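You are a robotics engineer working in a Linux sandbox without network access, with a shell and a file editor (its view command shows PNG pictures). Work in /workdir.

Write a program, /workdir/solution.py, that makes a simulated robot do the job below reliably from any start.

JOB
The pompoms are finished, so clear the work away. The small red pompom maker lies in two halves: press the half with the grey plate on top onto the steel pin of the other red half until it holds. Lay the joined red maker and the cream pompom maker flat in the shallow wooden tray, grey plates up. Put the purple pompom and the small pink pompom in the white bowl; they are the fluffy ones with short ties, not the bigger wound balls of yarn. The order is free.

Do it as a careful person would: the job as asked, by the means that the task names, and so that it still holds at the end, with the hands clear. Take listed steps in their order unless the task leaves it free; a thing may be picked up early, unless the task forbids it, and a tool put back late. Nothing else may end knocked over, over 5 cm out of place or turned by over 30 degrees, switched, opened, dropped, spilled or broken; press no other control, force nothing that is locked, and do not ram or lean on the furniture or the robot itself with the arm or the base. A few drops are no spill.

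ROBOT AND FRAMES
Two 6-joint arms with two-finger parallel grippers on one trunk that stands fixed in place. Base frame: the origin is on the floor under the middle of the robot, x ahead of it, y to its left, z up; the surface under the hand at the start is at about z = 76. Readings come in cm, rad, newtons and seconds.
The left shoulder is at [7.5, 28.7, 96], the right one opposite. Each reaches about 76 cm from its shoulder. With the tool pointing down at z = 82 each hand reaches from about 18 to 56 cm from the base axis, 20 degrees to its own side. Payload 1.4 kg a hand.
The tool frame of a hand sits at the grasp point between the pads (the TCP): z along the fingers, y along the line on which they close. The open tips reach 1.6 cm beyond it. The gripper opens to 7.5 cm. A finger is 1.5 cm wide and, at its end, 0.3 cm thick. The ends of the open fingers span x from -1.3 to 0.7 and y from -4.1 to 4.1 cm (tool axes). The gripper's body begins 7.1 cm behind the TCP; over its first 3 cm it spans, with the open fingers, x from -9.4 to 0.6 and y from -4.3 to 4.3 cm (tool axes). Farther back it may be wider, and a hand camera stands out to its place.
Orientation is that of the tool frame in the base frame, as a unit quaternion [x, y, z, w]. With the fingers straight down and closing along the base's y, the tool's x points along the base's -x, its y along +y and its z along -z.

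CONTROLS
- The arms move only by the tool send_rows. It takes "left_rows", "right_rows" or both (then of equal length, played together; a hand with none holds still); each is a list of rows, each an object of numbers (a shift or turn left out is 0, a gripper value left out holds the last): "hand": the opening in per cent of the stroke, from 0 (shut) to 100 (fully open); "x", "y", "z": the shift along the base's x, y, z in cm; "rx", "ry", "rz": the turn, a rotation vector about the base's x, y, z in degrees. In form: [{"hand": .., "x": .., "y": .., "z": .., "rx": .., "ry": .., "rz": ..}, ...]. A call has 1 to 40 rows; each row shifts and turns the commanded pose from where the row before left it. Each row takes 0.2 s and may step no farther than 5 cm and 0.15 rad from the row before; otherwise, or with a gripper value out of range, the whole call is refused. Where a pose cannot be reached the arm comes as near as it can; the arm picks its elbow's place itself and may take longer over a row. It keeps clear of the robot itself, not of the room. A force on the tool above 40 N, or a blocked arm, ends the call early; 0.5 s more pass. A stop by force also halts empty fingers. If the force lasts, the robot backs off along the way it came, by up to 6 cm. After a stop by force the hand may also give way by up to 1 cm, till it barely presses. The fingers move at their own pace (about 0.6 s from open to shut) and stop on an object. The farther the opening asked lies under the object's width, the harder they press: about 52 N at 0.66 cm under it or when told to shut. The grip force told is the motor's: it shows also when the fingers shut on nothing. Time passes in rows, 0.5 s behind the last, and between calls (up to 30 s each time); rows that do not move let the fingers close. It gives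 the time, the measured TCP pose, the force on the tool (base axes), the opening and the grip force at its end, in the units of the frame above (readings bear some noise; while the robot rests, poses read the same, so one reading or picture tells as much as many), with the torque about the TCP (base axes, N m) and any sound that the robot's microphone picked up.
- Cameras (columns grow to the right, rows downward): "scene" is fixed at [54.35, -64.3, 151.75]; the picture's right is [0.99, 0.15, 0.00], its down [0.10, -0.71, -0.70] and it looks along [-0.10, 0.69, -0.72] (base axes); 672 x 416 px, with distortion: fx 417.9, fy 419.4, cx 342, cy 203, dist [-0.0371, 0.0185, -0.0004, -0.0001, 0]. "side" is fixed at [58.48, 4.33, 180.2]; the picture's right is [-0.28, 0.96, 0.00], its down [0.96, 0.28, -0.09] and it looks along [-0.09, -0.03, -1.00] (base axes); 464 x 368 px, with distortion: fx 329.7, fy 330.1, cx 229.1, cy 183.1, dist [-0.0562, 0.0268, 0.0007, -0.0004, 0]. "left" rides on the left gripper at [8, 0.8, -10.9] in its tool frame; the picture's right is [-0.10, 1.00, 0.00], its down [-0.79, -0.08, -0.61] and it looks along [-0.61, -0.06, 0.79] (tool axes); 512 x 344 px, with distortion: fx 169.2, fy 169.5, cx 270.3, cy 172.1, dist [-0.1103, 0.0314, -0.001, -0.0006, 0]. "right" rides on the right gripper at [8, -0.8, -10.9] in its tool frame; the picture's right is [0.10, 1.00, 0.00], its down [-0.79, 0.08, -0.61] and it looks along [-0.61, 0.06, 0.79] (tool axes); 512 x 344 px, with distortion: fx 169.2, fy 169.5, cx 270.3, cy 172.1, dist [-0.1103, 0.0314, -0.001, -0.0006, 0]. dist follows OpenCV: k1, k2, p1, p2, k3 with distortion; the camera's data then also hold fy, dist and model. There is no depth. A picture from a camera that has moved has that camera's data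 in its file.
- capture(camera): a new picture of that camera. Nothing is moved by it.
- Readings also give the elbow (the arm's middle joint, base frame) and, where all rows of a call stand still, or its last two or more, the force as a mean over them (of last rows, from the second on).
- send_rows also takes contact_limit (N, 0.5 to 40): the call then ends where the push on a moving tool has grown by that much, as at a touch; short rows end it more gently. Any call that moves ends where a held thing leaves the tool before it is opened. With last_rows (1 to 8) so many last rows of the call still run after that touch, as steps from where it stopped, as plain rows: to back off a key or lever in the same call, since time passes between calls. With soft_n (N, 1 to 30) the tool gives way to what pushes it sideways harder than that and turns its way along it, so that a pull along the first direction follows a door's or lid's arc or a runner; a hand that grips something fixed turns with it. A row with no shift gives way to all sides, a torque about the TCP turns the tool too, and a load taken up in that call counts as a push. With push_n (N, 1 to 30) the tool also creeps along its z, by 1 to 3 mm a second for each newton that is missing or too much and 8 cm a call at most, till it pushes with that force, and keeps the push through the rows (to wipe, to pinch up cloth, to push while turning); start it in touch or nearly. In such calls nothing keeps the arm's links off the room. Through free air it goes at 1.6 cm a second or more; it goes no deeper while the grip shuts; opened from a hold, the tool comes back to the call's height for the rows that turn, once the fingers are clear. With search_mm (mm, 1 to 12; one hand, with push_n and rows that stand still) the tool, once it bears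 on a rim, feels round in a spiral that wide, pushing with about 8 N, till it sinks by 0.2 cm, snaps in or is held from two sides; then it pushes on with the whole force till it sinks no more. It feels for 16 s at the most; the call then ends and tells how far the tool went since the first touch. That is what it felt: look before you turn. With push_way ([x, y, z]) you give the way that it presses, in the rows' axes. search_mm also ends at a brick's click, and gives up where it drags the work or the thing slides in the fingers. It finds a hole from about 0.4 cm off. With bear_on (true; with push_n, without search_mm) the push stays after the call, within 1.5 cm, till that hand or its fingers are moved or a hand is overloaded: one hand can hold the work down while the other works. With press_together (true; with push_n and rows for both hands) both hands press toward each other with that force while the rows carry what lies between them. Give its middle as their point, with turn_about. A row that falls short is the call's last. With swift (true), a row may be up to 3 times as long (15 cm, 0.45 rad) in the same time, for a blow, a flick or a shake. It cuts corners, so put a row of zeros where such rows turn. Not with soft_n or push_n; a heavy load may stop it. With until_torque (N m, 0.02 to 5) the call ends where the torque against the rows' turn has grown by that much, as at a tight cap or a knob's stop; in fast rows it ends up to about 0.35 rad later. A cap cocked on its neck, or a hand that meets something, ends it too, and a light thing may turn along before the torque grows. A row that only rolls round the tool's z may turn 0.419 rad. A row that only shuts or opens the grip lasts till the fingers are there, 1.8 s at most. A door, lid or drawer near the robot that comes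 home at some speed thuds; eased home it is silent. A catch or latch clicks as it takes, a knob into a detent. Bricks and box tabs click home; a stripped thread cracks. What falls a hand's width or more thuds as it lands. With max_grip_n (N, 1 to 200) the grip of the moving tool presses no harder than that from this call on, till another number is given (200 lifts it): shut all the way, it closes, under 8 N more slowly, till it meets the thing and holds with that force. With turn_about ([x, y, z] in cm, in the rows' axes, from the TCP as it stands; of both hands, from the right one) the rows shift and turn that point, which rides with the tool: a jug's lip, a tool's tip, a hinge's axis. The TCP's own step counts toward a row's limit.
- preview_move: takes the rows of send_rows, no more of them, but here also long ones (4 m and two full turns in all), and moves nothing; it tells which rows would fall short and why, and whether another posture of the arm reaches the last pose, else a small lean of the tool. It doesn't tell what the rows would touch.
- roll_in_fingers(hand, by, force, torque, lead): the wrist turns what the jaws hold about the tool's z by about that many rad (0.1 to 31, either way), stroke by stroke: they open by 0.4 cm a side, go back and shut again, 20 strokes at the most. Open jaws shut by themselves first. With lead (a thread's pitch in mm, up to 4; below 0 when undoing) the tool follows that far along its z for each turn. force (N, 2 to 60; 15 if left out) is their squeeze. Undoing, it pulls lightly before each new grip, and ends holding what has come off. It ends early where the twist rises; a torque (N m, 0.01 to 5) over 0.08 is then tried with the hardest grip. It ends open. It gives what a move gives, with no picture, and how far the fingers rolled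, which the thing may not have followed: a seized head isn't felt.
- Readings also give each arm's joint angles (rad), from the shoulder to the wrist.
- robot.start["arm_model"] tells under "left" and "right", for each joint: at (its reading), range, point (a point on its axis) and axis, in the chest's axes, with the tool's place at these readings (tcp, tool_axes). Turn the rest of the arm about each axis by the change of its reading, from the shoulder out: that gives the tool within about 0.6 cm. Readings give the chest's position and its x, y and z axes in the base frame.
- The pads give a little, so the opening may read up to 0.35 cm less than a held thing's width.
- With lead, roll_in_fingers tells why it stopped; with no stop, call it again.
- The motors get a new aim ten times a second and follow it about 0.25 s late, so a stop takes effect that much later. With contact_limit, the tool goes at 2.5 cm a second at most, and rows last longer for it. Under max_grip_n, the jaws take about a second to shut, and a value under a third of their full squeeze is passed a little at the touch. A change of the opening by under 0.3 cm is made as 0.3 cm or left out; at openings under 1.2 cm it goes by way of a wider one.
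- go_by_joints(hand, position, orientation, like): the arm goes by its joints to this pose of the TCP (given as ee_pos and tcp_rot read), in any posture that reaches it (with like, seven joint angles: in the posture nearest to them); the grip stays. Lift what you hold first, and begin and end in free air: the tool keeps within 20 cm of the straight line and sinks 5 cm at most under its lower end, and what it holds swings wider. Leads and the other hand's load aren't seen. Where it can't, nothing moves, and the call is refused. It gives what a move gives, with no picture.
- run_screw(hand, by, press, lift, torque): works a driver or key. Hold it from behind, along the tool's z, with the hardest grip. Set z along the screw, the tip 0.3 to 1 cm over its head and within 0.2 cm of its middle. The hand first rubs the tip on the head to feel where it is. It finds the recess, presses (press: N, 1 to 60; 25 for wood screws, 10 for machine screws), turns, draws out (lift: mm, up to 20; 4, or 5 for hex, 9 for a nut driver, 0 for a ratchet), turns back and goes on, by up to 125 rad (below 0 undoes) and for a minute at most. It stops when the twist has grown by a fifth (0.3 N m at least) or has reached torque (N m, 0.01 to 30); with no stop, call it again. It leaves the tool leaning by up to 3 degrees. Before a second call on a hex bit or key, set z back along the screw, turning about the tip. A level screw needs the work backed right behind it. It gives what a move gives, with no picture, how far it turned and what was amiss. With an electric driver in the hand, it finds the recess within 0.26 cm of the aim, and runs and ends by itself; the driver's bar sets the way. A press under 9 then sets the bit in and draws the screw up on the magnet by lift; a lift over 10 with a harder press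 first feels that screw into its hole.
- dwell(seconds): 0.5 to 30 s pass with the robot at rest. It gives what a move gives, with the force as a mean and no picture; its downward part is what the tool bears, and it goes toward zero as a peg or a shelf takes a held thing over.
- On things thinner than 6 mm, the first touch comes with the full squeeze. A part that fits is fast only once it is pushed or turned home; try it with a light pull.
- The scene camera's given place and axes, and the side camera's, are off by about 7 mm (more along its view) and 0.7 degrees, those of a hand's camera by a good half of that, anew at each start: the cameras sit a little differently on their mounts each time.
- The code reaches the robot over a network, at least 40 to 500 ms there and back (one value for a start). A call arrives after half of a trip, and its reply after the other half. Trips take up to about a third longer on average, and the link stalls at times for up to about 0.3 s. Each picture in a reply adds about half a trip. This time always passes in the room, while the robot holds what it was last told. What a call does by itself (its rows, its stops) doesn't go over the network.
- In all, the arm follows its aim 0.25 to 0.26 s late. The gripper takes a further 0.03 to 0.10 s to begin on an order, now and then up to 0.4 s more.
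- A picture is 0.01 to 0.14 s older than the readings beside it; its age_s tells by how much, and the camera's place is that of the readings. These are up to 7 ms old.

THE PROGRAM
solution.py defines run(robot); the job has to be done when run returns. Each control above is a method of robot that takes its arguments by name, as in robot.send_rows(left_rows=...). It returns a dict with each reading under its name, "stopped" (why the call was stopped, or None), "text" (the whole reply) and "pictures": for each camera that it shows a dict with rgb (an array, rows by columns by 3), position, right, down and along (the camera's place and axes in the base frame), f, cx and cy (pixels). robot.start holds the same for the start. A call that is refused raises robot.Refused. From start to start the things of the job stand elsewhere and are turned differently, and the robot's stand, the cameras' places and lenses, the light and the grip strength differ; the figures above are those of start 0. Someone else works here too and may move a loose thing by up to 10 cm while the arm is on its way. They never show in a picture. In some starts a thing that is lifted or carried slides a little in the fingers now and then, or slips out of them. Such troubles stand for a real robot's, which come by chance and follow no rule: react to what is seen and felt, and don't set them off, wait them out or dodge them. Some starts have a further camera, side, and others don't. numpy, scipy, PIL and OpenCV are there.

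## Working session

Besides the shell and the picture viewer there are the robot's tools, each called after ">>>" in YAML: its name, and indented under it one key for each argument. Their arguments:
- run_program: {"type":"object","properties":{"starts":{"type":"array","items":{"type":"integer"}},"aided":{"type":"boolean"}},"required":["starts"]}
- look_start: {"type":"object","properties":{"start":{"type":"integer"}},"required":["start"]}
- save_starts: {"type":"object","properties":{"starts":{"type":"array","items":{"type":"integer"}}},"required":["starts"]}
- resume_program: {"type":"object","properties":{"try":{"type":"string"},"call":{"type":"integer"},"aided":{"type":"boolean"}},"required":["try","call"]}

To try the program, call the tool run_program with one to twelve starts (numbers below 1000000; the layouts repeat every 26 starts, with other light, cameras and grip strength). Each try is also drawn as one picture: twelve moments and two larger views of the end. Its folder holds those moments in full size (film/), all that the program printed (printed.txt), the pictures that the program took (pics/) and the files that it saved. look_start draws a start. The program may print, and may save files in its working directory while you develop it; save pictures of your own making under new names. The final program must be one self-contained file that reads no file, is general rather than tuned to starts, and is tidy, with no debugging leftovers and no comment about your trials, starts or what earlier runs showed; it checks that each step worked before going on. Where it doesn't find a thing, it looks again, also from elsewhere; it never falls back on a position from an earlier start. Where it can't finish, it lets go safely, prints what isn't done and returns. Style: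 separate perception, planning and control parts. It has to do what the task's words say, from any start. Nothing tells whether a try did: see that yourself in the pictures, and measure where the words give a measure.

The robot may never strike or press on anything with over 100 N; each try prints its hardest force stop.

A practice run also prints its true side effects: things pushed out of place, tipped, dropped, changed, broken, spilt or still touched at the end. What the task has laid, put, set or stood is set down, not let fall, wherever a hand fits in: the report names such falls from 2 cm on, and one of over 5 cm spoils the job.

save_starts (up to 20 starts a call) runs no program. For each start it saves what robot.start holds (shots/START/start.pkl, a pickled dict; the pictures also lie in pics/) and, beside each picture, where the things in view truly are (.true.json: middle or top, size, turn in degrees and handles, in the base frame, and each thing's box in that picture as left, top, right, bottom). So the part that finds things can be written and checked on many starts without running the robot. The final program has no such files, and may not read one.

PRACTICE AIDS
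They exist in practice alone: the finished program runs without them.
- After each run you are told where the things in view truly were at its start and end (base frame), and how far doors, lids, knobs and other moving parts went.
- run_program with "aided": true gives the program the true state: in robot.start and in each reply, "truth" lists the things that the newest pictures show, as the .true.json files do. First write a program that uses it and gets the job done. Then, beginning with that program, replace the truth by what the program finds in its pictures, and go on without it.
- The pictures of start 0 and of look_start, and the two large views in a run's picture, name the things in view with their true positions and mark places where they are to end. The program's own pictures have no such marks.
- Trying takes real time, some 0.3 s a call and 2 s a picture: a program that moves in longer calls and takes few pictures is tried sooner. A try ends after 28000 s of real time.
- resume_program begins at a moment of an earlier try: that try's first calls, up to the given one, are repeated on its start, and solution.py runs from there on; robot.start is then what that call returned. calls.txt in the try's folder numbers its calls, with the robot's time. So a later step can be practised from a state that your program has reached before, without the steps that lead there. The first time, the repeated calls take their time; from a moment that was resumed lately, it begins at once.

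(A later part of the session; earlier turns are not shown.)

>>> run_program:
  starts: [3]
  aided: true

```text
start 3: the program ran to its end; ended at 538 s after 318 calls; force stops 2, the hardest at 40 N; side effects: none; picture: runs/008_start3/film.png
truly, at the start (base frame, cm): pompom maker middle [43.0, -10.3, 76.8], turned 144.0 degrees; wooden tray top [32.8, 19.9, 76.3], turned -49.0 degrees; pompom middle [65.9, -10.2, 78.6]; bowl top [68.4, -27.8, 76.8], turned 179.0 degrees; pompom middle [53.3, 10.0, 78.0]; wooden tray middle [32.8, 19.9, 77.5], turned -49.0 degrees; pompom maker half middle [41.0, -22.0, 76.8], turned -90.0 degrees; red second lower arch middle [42.9, -11.1, 77.1], turned to 0.0 degrees (shut 0.0, open 180.0); red first upper arch middle [40.3, -22.4, 76.5], turned to 0.0 degrees (shut 0.0, open 180.0); red first lower arch middle [43.1, -9.6, 77.1], turned to 0.0 degrees (shut 0.0, open 180.0); red second upper arch middle [41.7, -21.7, 76.5], turned to 0.0 degrees (shut 0.0, open 180.0); cream first upper arch middle [55.9, -4.3, 78.1], turned to 0.0 degrees (shut 0.0, open 180.0); pompom maker half middle [57.0, -4.0, 78.5], turned -90.0 degrees; cream first lower arch middle [55.9, -4.3, 77.2], turned to 0.0 degrees (shut 0.0, open 180.0); cream second upper arch middle [58.1, -3.7, 78.1], turned to 0.0 degrees (shut 0.0, open 180.0); cream second lower arch middle [58.1, -3.7, 77.2], turned to 0.0 degrees (shut 0.0, open 180.0)
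truly, at the end (base frame, cm): pompom maker middle [55.2, -30.7, 76.8], turned 179.0 degrees; wooden tray top [33.1, 19.4, 76.3], turned -49.0 degrees; pompom maker middle [44.4, -13.6, 76.8], turned -152.0 degrees; pompom middle [65.9, -10.2, 78.6]; bowl top [68.4, -27.8, 76.8], turned 179.0 degrees; pompom middle [53.3, 10.0, 78.0]; pompom maker half middle [44.4, -13.6, 78.5], turned -152.0 degrees; cream second upper arch middle [45.2, -14.4, 78.1], turned to 0.0 degrees (shut 0.0, open 180.0); cream first upper arch middle [43.6, -12.7, 78.1], turned to 0.0 degrees (shut 0.0, open 180.0); cream second lower arch middle [45.2, -14.4, 77.2], turned to 0.0 degrees (shut 0.0, open 180.0); cream first lower arch middle [43.6, -12.7, 77.2], turned to 0.0 degrees (shut 0.0, open 180.0); red second upper arch middle [54.6, -30.2, 78.2], turned to 0.0 degrees (shut 0.0, open 180.0); pompom maker half middle [55.2, -30.7, 78.5], turned 30.0 degrees; red first lower arch middle [54.9, -30.0, 77.1], turned to 0.0 degrees (shut 0.0, open 180.0); red first upper arch middle [55.9, -31.1, 78.2], turned to 0.0 degrees (shut 0.0, open 180.0); red second lower arch middle [55.5, -31.3, 77.1], turned to -0.0 degrees (shut 0.0, open 180.0)
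truly, parts that move: red second lower arch turns from 0 (shut) to 180 (open) degrees: 0 at the start, 0 to 0 on the way, -0 at the end; red first upper arch turns from 0 (shut) to 180 (open) degrees: 0 at the start, 0 to 0 on the way, 0 at the end; red first lower arch turns from 0 (shut) to 180 (open) degrees: 0 at the start, 0 to 0 on the way, 0 at the end; red second upper arch turns from 0 (shut) to 180 (open) degrees: 0 at the start, 0 to 0 on the way, 0 at the end; cream first upper arch turns from 0 (shut) to 180 (open) degrees: 0 at the start, 0 to 0 on the way, 0 at the end; cream first lower arch turns from 0 (shut) to 180 (open) degrees: 0 at the start, 0 to 0 on the way, 0 at the end; cream second upper arch turns from 0 (shut) to 180 (open) degrees: 0 at the start, 0 to 0 on the way, 0 at the end; cream second lower arch turns from 0 (shut) to 180 (open) degrees: 0 at the start, 0 to 0 on the way, 0 at the end
 at 40 N']
   #310 TEXT ['stops so far: 2, the hardest at 40 N']
   #311 TEXT ['stops so far: 2, the hardest at 40 N']
#313 SURVEY tray:[33.3 20.1]e0.7 bowl:[ 68.8 -27.2]e0.7 half:[ 54.9 -31.2]e0.6 pin:MISSING cream:[ 44.2 -13.3] purple:[ 65.7 -10.1]e0.2 pink:[53.3 10.4]e0.4
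ERRAND cream ('cream', 'direct')
   #314 TEXT ['stops so far: 2, the hardest at 40 N']
   #315 TEXT ['stops so far: 2, the hardest at 40 N']
   #316 p90 see cream NONE
Trying again: the cream maker is not where it was seen.
   #317 TEXT ['stops so far: 2, the hardest at 40 N']
   #318 TEXT ['stops so far: 2, the hardest at 40 N']
Traceback (most recent call last):
  File "solution.py", line 1533, in run
    try: _run(Spy(robot))
         ~~~~^^^^^^^^^^^^
  File "solution.py", line 1467, in run
    job.work()
    ~~~~~~~~^^
  File "solution.py", line 1456, in work
    self.advance(open_tasks[0])
    ~~~~~~~~~~~~^^^^^^^^^^^^^^^
  File "solution.py", line 1422, in advance
    self.survey([kind, HOMES.get(kind, PIN_HALF)])
    ~~~~~~~~~~~^^^^^^^^^^^^^^^^^^^^^^^^^^^^^^^^^^^
  File "solution.py", line 1239, in survey
    arm.park(self.world)
    ~~~~~~~~^^^^^^^^^^^^
  File "solution.py", line 1163, in park
    self.travel(self.rest, world)
    ~~~~~~~~~~~^^^^^^^^^^^^^^^^^^
  File "solution.py", line 1158, in travel
    self.follow(plan_route(self.reach, self.pose, goal, points, obstacles, 2.3 if self.load else 4.0),
    ~~~~~~~~~~~^^^^^^^^^^^^^^^^^^^^^^^^^^^^^^^^^^^^^^^^^^^^^^^^^^^^^^^^^^^^^^^^^^^^^^^^^^^^^^^^^^^^^^^
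  File "solution.py", line 1114, in follow
    rows += rows_between(self.command.turned(self.skew.T), pose.turned(self.skew.T), stride)
            ~~~~~~~~~~~~^^^^^^^^^^^^^^^^^^^^^^^^^^^^^^^^^^^^^^^^^^^^^^^^^^^^^^^^^^^^^^^^^^^^
  File "solution.py", line 1062, in rows_between
    shift, turn = goal.pos - start.pos, rotation_vector(goal.rot @ start.rot.T)
                                        ~~~~~~~~~~~~~~~^^^^^^^^^^^^^^^^^^^^^^^^
  File "solution.py", line 27, in rotation_vector
    return Rotation.from_matrix(matrix).as_rotvec()
           ~~~~~~~~~~~~~~~~~~~~^^^^^^^^
  File "scipy/spatial/transform/_rotation.pyx", line 1143, in scipy.spatial.transform._rotation.Rotation.from_matrix
ValueError: Non-positive determinant (left-handed or null coordinate frame) in rotation matrix 0: [[ 0.13  0.56 -1.49]
 [ 0.56  2.35 -6.25]
 [-1.49 -6.25 16.66]].
calls 318 pictures 91 time 537.2
```

```bash
cd /workdir; wc -l solution.py src/*; grep -v "stops so far" runs/008_start3/printed.txt | cut -c1-220 | head -75
```

```text
  1535 solution.py
    89 src/a_geometry.py
   174 src/b_shapes.py
   435 src/c_perception.py
   354 src/d_planning.py
   124 src/e_control.py
   292 src/f_job.py
  3003 total
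#4 SURVEY tray:[32.9 20.5]e0.6 bowl:[ 68.8 -27.2]e0.7 half:[ 40.8 -21.7]e0.4 pin:[ 42.8 -10. ]e0.4 cream:[57.1 -3.4] purple:[ 65.7 -10. ]e0.3 pink:[53.3 10.4]e0.4
ERRAND half ('half', 'direct')
   #7 p2 see half 0.80 [ 41.06 -22.13  75.89] d [ 0.29 -0.46 -0.11] tilt [-2.3  1.2] err [ 0.06 -0.13]
   #7 grasp right lean 0 az -89
   #11 p3 see half 0.86 [ 41.04 -22.11  75.92] d [-0.02  0.02  0.03] tilt [-1.3  0.7] err [ 0.04 -0.11]
   #13 p4 see half 0.85 [ 41.22 -22.05  76.02] d [0.18 0.07 0.1 ] tilt [-0.1  0.5] err [ 0.22 -0.05]
   #17 lowered, off [ 0.02 -0.02  0.02]
   #18 shut w 4.51 F 37.6
   #20 p5 hold half [-0.18  0.03  1.92] d [0.03 0.05 0.23] turn [-0.  -0.7  0.1]
   #22 p6 hold half [-0.25 -0.01  1.95] d [-0.06 -0.04  0.03] turn [ 1.7 -4.2  1.8]
   #22 p6 see pin 0.88 [43.06 -9.7  76.23] d [0.03 0.82 0.87] tilt [1.9 0.2] err [0.06 0.6 ]
   #22 place [43.06 -9.7  77.93] cost 0.8 lean 5
   #31 p7 hold half [-0.22  0.01  1.94] d [ 0.03  0.02 -0.01] turn [-0.8  1.  -0.8]
   #31 p7 beneath 0.73 rel [0.02 0.1  3.02] tilt 1.5 toolz 81.17 true [0.1 0.2 3.4]
   #39 p8 hold half [-0.23  0.02  1.95] d [-0.01  0.    0.01] turn [-0.1  0.   0.1]
   #39 p8 beneath 0.76 rel [ 0.05 -0.08  3.04] tilt 0.3 toolz 81.25 true [0.  0.  3.5]
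   #58 lowered, off [0.05 0.09 0.36]
   #59 p9 hold half [-0.12 -0.01  1.87] d [ 0.1  -0.02 -0.08] turn [ 0.6  5.5 -0.2]
   #59 p9 beneath 0.66 rel [-0.06  0.14  1.39] tilt 5.1 toolz 79.47 true [0.  0.  1.8]
   #60 TEXT ['heard: snap']
   #60 pressed snap=True z 79.09
   #61 p10 hold half [-0.06 -0.02  1.79] d [ 0.06 -0.01 -0.09] turn [ 0.1 -0.1  0.1]
   #61 p10 beneath 0.00 rel [-0.09  0.29  1.11] tilt 5.6 toolz 79.09 true [0.  0.  1.7]
Trying again: the right arm does not follow.
   #65 p11 hold half [-0.09 -0.01  1.82] d [-0.03  0.01  0.03] turn [-0.4 -0.4  0.1]
   #67 p12 hold half [-0.27  0.01  1.86] d [-0.18  0.02  0.05] turn [-2.4  6.6 -0.1]
   #67 place [33. -3. 76.] cost 1.3 lean 8
#75 SURVEY tray:[32.9 20.5]e0.6 bowl:[ 68.8 -27.2]e0.7 half:[34.  -3.3] pin:MISSING cream:[57.  -3.4] purple:[ 65.7 -10.1]e0.2 pink:[53.3 10.4]e0.4
#77 SURVEY pin:[35.1 -3.7]
ERRAND half ('half', 'direct')
   #81 p16 see half 0.74 [34.93 -2.72 77.6 ] d [0.88 0.62 1.6 ] tilt [-1.3 -2.4] err [0.23 0.68]
   #81 grasp right lean 0 az 26
   #83 p17 see half 0.85 [34.62 -2.58 77.64] d [-0.3   0.14  0.03] tilt [ 1.  -0.2] err [-0.08  0.82]
   #85 p18 see half 0.85 [34.57 -2.59 77.61] d [-0.05 -0.   -0.03] tilt [-0.1 -0. ] err [-0.13  0.81]
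   #90 lowered, off [-0.04 -0.01 -0.1 ]
   #91 shut w 4.52 F 39.5
   #93 p19 hold half [-0.26  0.02  1.73] d [-0.01 -0.02  0.09] turn [ 0.1 -1.4  0.1]
   #95 p20 hold half [-0.25 -0.01  1.72] d [ 0.01 -0.02 -0.01] turn [ 1.1 -0.   0.2]
   #95 p20 see pin 0.43 [39.92 -3.35 76.73] d [4.78 0.36 0.73] tilt [-0.2 -0.4] err [1.22 0.85]
   #97 p21 hold half [-0.19  0.03  1.74] d [0.05 0.04 0.02] turn [-1.   1.4  0. ]
   #97 p21 see pin 0.38 [43.44 -6.04 76.71] d [ 3.53 -2.69 -0.02] tilt [-0.3 -0.2] err [ 1.24 -0.04]
   #99 p22 hold half [-0.17  0.04  1.69] d [ 0.02  0.   -0.05] turn [-0.  -0.5 -0.1]
   #99 p22 see pin 0.43 [ 44.4  -10.51  76.65] d [ 0.96 -4.48 -0.05] tilt [-0.6  0.5] err [ 0.7  -0.81]
   #101 p23 hold half [-0.16  0.01  1.7 ] d [ 0.01 -0.03  0.01] turn [ 0.2  0.4 -0.1]
   #101 p23 see pin NONE
Trying again: the red half with the pin is not where it was seen.
   #102 p24 hold half [-0.15  0.01  1.7 ] d [ 0.01 -0.   -0.  ] turn [0.1 0.1 0. ]
   #104 p25 hold half [-0.2   0.01  1.69] d [-0.04  0.   -0.  ] turn [ 0.  -0.4  0. ]
   #104 place [ 42. -21.  76.] cost 1.1 lean 0
   #107 p26 hold half [-0.22  0.02  1.71] d [-0.02  0.01  0.02] turn [-0.2  1.3  0.1]
   #114 lowered, off [-0.01  0.02  1.59]
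#122 SURVEY tray:[32.9 20.5]e0.6 bowl:[ 68.8 -27.2]e0.7 half:[ 41.2 -21.6]e0.7 pin:[ 43.3 -21.1]e1.7 cream:[57.  -3.4] purple:[ 65.8 -10. ]e0.2 pink:[53.3 10.4]e0.4
ERRAND half ('half', 'direct')
   #125 p29 see half 0.78 [ 42.08 -20.96  77.46] d [0.91 0.63 1.46] tilt [-0.5 -1.8] err [0.38 0.24]
   #125 grasp right lean 0 az 4
   #127 p30 see half 0.79 [ 41.89 -20.86  77.47] d [-0.19  0.1   0.01] tilt [ 0.9 -1. ] err [0.19 0.34]
   #129 p31 see half 0.77 [ 41.76 -20.92  77.45] d [-0.13 -0.05 -0.02] tilt [0.2 0.2] err [0.06 0.28]
   #135 lowered, off [ 0.04  0.01 -0.05]
   #136 shut w 4.51 F 40.0
   #138 p32 hold half [-0.25 -0.    1.64] d [-0.09  0.01  0.09] turn [ 0.1 -1.1  0.6]
   #140 p33 hold half [-0.27  0.03  1.66] d [-0.02  0.03  0.02] turn [-0.9 -1.1 -0.5]
   #140 p33 see pin 0.40 [ 47.16 -23.86  76.92] d [ 3.81 -2.72  0.92] tilt [ 0.  -1.9] err [ 1.16 -0.46]
   #142 p34 hold half [-0.26  0.03  1.64] d [ 0.01 -0.   -0.02] turn [ 0.1 -0.1  0.1]
   #142 p34 see pin 0.42 [ 48.32 -28.2   77.03] d [ 1.16 -4.34  0.11] tilt [-1.8 -1.8] err [ 0.62 -1.2 ]
   #144 p35 hold half [-0.19  0.01  1.64] d [ 0.06 -0.02 -0.  ] turn [0.7 1.4 0.1]
   #144 p35 see pin 0.35 [ 46.84 -32.31  76.04] d [-1.48 -4.11 -0.99] tilt [-0.2 -2.6] err [ 0.14 -1.31]
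   #146 p36 hold half [-0.24 -0.02  1.64] d [-0.05 -0.03  0.  ] turn [0.4 0.2 0.2]
   #146 p36 see pin 0.34 [ 50.8  -29.99  76.74] d [3.96 2.31 0.7 ] tilt [ 0.6 -0.5] err [0.9  0.81]
   #148 p37 hold half [-0.21 -0.01  1.59] d [ 0.03  0.01 -0.05] turn [ 0.   0.2 -0. ]
   #148 p37 see pin 0.40 [ 57.01 -30.2   76.71] d [ 6.21 -0.21 -0.04] tilt [1.5 0.1] err [1.71 0.1 ]
Trying again: there is no good way to put the red half with the grey plate down.
   #149 p38 hold half [-0.2  -0.01  1.59] d [ 0.  0. -0.] turn [-0.1  0.1  0. ]
   #151 p39 hold half [-0.2  -0.01  1.59] d [-0. -0. -0.] turn [ 0.1 -0.1 -0.1]
   #153 p40 hold half [-0.21 -0.01  1.59] d [-0.    0.01  0.01] turn [-0.1  0.1  0.1]
   #155 p41 hold half [-0.22 -0.    1.59] d [-0.01  0.   -0.  ] turn [-0.1 -0.2  0. ]
```

View /workdir/runs/008_start3/film.png

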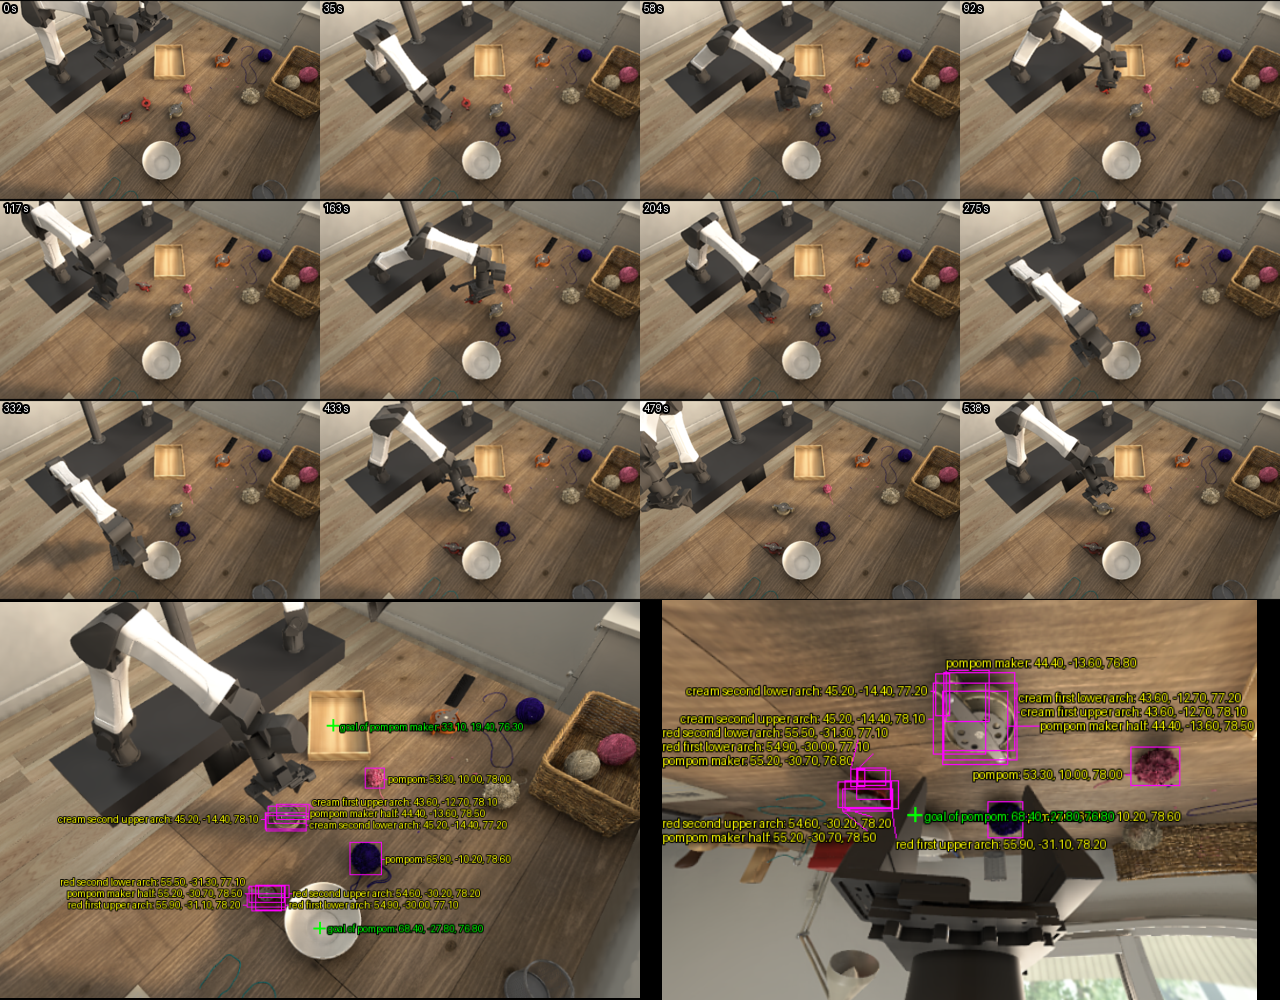

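```bash
cd /workdir && wc -l src/*.py && cat src/a_geometry.py src/b_shapes.py
```

```text
   89 src/a_geometry.py
  174 src/b_shapes.py
  435 src/c_perception.py
  354 src/d_planning.py
  124 src/e_control.py
  292 src/f_job.py
 1468 total
"""Clear the pompom work away: join the red maker, lay both makers in the tray, put both pompoms in the bowl.

The parts are geometry, shapes, perception, planning, control and the job itself. Lengths are in cm, angles in rad.
"""
import itertools
from collections import Counter
from contextlib import suppress
from dataclasses import dataclass
from functools import partial

import cv2
import numpy as np
from scipy.spatial.transform import Rotation

TABLE_Z = 76.0
UP = np.array([0.0, 0.0, 1.0])
SIDES = ("right", "left")


# ======================================================================================================== geometry

def rotation(vector):
    return cv2.Rodrigues(np.asarray(vector, float))[0]


def rotation_vector(matrix):
    return Rotation.from_matrix(matrix).as_rotvec()


def wrap(angle, period=2 * np.pi):
    return (angle + period / 2) % period - period / 2


def length(vector):
    return np.linalg.norm(vector, axis=-1)


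def heading(vector):
    return np.arctan2(vector[..., 1], vector[..., 0])


def along(angle):
    return np.array([np.cos(angle), np.sin(angle), 0.0])


def uprighting(normal):
    """The least rotation that turns the normal straight up."""
    axis = np.cross(normal, UP)
    return rotation(axis * np.arctan2(length(axis), normal[2]) / (length(axis) + 1e-12))


@dataclass(frozen=True)
class Pose:
    rot: np.ndarray
    pos: np.ndarray

    @staticmethod
    def flat(x, y, z, yaw=0.0):
        return Pose(rotation(yaw * UP), np.array([x, y, z], float))

    def __call__(self, points):
        return np.asarray(points, float) @ self.rot.T + self.pos

    def __matmul__(self, other):
        return Pose(self.rot @ other.rot, self(other.pos))

    def inverse(self):
        return Pose(self.rot.T, -self.rot.T @ self.pos)

    def shifted(self, step):
        return Pose(self.rot, self.pos + step)

    def turned(self, matrix, about=None):
        about = self.pos if about is None else about
        return Pose(matrix @ self.rot, about + matrix @ (self.pos - about))

    @property
    def normal(self):
        return self.rot[:, 2]

    @property
    def yaw(self):
        return heading(self.rot[:, 0])

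    @property
    def tilt(self):
        return np.arccos(np.clip(self.rot[2, 2], -1, 1))


# ========================================================================================================== shapes
# A thing's outline is that of a few convex pieces. Its frame stands on the table under its middle, x along its length.

MARK = -1

# How the picture's channels (brightness, red minus green, blue minus green) drop across an edge, from inside out.
RED_EDGE = (0, 7, 0)
GREY_EDGE = (0, -6, 6)
GREY_ON_RED = (0, -8, 4)
CREAM_EDGE = (0, -20, 3)
GREY_ON_CREAM = (0, 0, 14)
DARK_EDGE = (-7, 0, 0)
BRIGHT_EDGE = (7, 0, 0)
NOT_RED_EDGE = (0, -7, 0)
FINGER_SHADE = (-4, 0, 0)


@dataclass(frozen=True)
class Piece:
    """Pieces of one layer merge and hide those of lower layers; a mark hides nothing and is hidden by nothing."""
    points: np.ndarray
    layer: int
    edge: tuple
    edge_on_lower: tuple = None

    def moved(self, pose):
        return Piece(pose(self.points), self.layer, self.edge, self.edge_on_lower)


def circle(radius, z, x=0.0, y=0.0, count=24):
    angles = np.arange(count) * 2 * np.pi / count
    return np.c_[x + radius * np.cos(angles), y + radius * np.sin(angles), np.full(count, z)]


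def lathe(profile, x=0.0, count=24):
    return np.vstack([circle(radius, z, x, 0.0, count) for radius, z in profile])


def prism(corners, *heights):
    return np.array([[x, y, z] for x, y in corners for z in heights], float)


def rectangle(half_x, half_y):
    return [(half_x, half_y), (-half_x, half_y), (-half_x, -half_y), (half_x, -half_y)]


def both_ends(points):
    return [points, points * [-1, -1, 1]]


def ball(radius, centre_z):
    rings = [(radius * np.cos(a), centre_z + radius * np.sin(a)) for a in np.linspace(-1.5, 1.5, 15)]
    return lathe(rings, count=32)


@dataclass(frozen=True)
class MakerSize:
    ring: float
    hinge: float
    disc: float
    bar: float
    hole: float
    hole_at: float


RED_SIZE = MakerSize(ring=2.28, hinge=3.25, disc=1.68, bar=0.54, hole=0.24, hole_at=1.19)
CREAM_SIZE = MakerSize(ring=3.0, hinge=4.25, disc=2.42, bar=0.56, hole=0.36, hole_at=1.72)
HALF_HEIGHT = 1.6
JOINED_LIFT = 1.7
PIN_TOP = 2.6


def arch_solids(size):
    """The coloured parts of a half that lies on its plate."""
    ring, hinge = size.ring, size.hinge
    solids = [lathe([(ring, 0.79), (ring, 1.3), (ring - 0.1, 1.44), (ring - 0.35, 1.55), (ring - 0.7, 1.6)], count=64)]
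    solids += both_ends(prism([(ring - 0.3, -0.3), (ring - 0.3, 0.3), (hinge, -0.3), (hinge, 0.3)], 0.24, 1.46))
    solids += both_ends(lathe([(0.49, 0.22), (0.49, 1.5)], hinge))
    tab = [(hinge + 0.35, 0.35), (hinge + 0.35, 0.5), (hinge + 1.03, 0.65), (hinge + 1.03, 0.79)]
    return solids + both_ends(prism(tab, 0.32, 1.46))


def lower_half(size, edge):
    return [Piece(solid, 0, edge) for solid in arch_solids(size)]


def upper_half(size, edge, plate_on_arch, lift=0.0):
    bar = [(size.bar, 0.0), (size.bar, 0.29)]
    plate = [lathe([(size.disc, 0.04), (size.disc, 0.08)], count=48),
             np.vstack([lathe(bar, size.hinge), lathe(bar, -size.hinge)])]
    hole_angles = [side * np.pi / 2 + step * 0.694 for side in (1, -1) for step in (-1, 0, 1)]
    pieces = lower_half(size, edge) + [Piece(solid, 1, GREY_EDGE, plate_on_arch) for solid in plate]
    pieces += [Piece(circle(size.hole, 0.04, *size.hole_at * along(a)[:2]), MARK, DARK_EDGE) for a in hole_angles]
    pieces += [Piece(rivet, MARK, BRIGHT_EDGE) for rivet in both_ends(circle(0.19, -0.03, size.hinge))]
    mirror = Pose(np.diag([1.0, 1.0, -1.0]), (HALF_HEIGHT + lift) * UP)
    return [piece.moved(mirror) for piece in pieces]


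def pin_half():
    marks = [circle(0.87, 1.39, count=32)] + both_ends(circle(0.19, 1.48, RED_SIZE.hinge))
    return lower_half(RED_SIZE, RED_EDGE) + [Piece(mark, MARK, NOT_RED_EDGE) for mark in marks]


def whole_maker(size, edge, plate_on_arch):
    return lower_half(size, edge) + upper_half(size, edge, plate_on_arch, JOINED_LIFT)


@dataclass(frozen=True, eq=False)
class Kind:
    """A sort of thing. Swatches pair a colour with points that show it; it is gripped grip_depth behind the tips."""
    name: str
    form: str
    pieces: list
    swatches: list
    radius: float
    height: float
    half_length: float = 0.0
    grip_height: float = 0.0
    grip_depth: float = 0.0

    @property
    def middle(self):
        return self.grip_height * UP


def pompom(colour, radius, centre_z, edge):
    return Kind(f"{colour} pompom", "pompom", [Piece(ball(radius, centre_z), 0, edge)],
                [(colour, circle(radius / 2, centre_z))], radius, centre_z + radius, grip_height=centre_z, grip_depth=1.6)


TRAY_OUTER, TRAY_INNER, TRAY_FLOOR = np.array([13.0, 8.5]), np.array([12.2, 7.7]), 0.3
BOWL_OUTSIDE = np.array([(3.0, 0.0), (4.6, 1.0), (6.1, 2.7), (7.1, 4.8), (7.5, 6.8)])
BOWL_INSIDE = np.array([(2.7, 0.8), (4.4, 1.5), (5.7, 2.9), (6.7, 4.9), (7.1, 6.8)])

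PIN_HALF = Kind("red half with the pin", "maker", pin_half(), [("red", circle(1.55, 1.5))],
                radius=2.28, height=PIN_TOP, half_length=4.4, grip_height=1.05, grip_depth=0.7)
PLATE_HALF = Kind("red half with the grey plate", "maker", upper_half(RED_SIZE, RED_EDGE, GREY_ON_RED),
                  [("grey", circle(0.6, 1.6))],
                  radius=2.28, height=1.6, half_length=4.4, grip_height=0.6, grip_depth=0.45)
RED_MAKER = Kind("red maker", "maker", whole_maker(RED_SIZE, RED_EDGE, GREY_ON_RED), [("grey", circle(0.6, 3.3))],
                 radius=2.28, height=3.3, half_length=4.4, grip_height=1.6, grip_depth=1.15)
CREAM_MAKER = Kind("cream maker", "maker", whole_maker(CREAM_SIZE, CREAM_EDGE, GREY_ON_CREAM),
                   [("grey", circle(1.0, 3.3)), ("dull", circle(2.8, 2.3))],
                   radius=3.0, height=3.3, half_length=5.4, grip_height=1.6, grip_depth=1.15)
PURPLE_POMPOM = pompom("purple", 3.15, 2.6, (0, 0, 7))
PINK_POMPOM = pompom("pink", 2.25, 2.0, (0, 4, 4))
BOWL = Kind("white bowl", "bowl",
            [Piece(lathe(BOWL_OUTSIDE, count=48), 0, (1, -5, 5)), Piece(circle(7.5, 6.8, count=48), MARK, (4, -3, 3))],
            [("grey", circle(6.0, 6.8))], radius=7.5, height=6.8)
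TRAY = Kind("wooden tray", "tray", [Piece(prism(rectangle(*TRAY_OUTER), 3.0), MARK, (6, 0, 0)),
                                    Piece(prism(rectangle(*TRAY_INNER), 3.0), MARK, (-6, 0, 0))],
            [("pale", circle(5.0, 1.5))], radius=8.5, height=3.0, half_length=13.0)
HOMES = {RED_MAKER: TRAY, CREAM_MAKER: TRAY, PURPLE_POMPOM: BOWL, PINK_POMPOM: BOWL}

# The hand, in its tool frame. A finger's sections are (z, least x, thickness); its straight edge lies at FINGER_EDGE.
FULL_OPENING = 7.5
FINGER_EDGE = 0.6
FINGER_SECTIONS = [(1.6, -0.6, 0.22), (0.0, -2.05, 0.5), (-1.0, -2.7, 0.68), (-2.0, -3.4, 1.08), (-4.0, -6.0, 1.93),
                   (-5.5, -9.4, 2.6)]
CAMERA_BOX = np.array([8.7, 0.0, -12.0])


def finger_solids(opening, sections=FINGER_SECTIONS):
    solids = []
    for side, pair in itertools.product((1, -1), zip(sections, sections[1:])):
        solids.append(np.array([[x, side * (opening / 2 + y), z] for z, least, thickness in pair
                                for x in (least, FINGER_EDGE) for y in (0.0, thickness)]))
    return solids


def hand_solids(opening):
    return finger_solids(opening) + [prism([(-9.4, -5.0), (-9.4, 5.0), (0.8, -5.0), (0.8, 5.0)], -5.2, -10.0)]
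```

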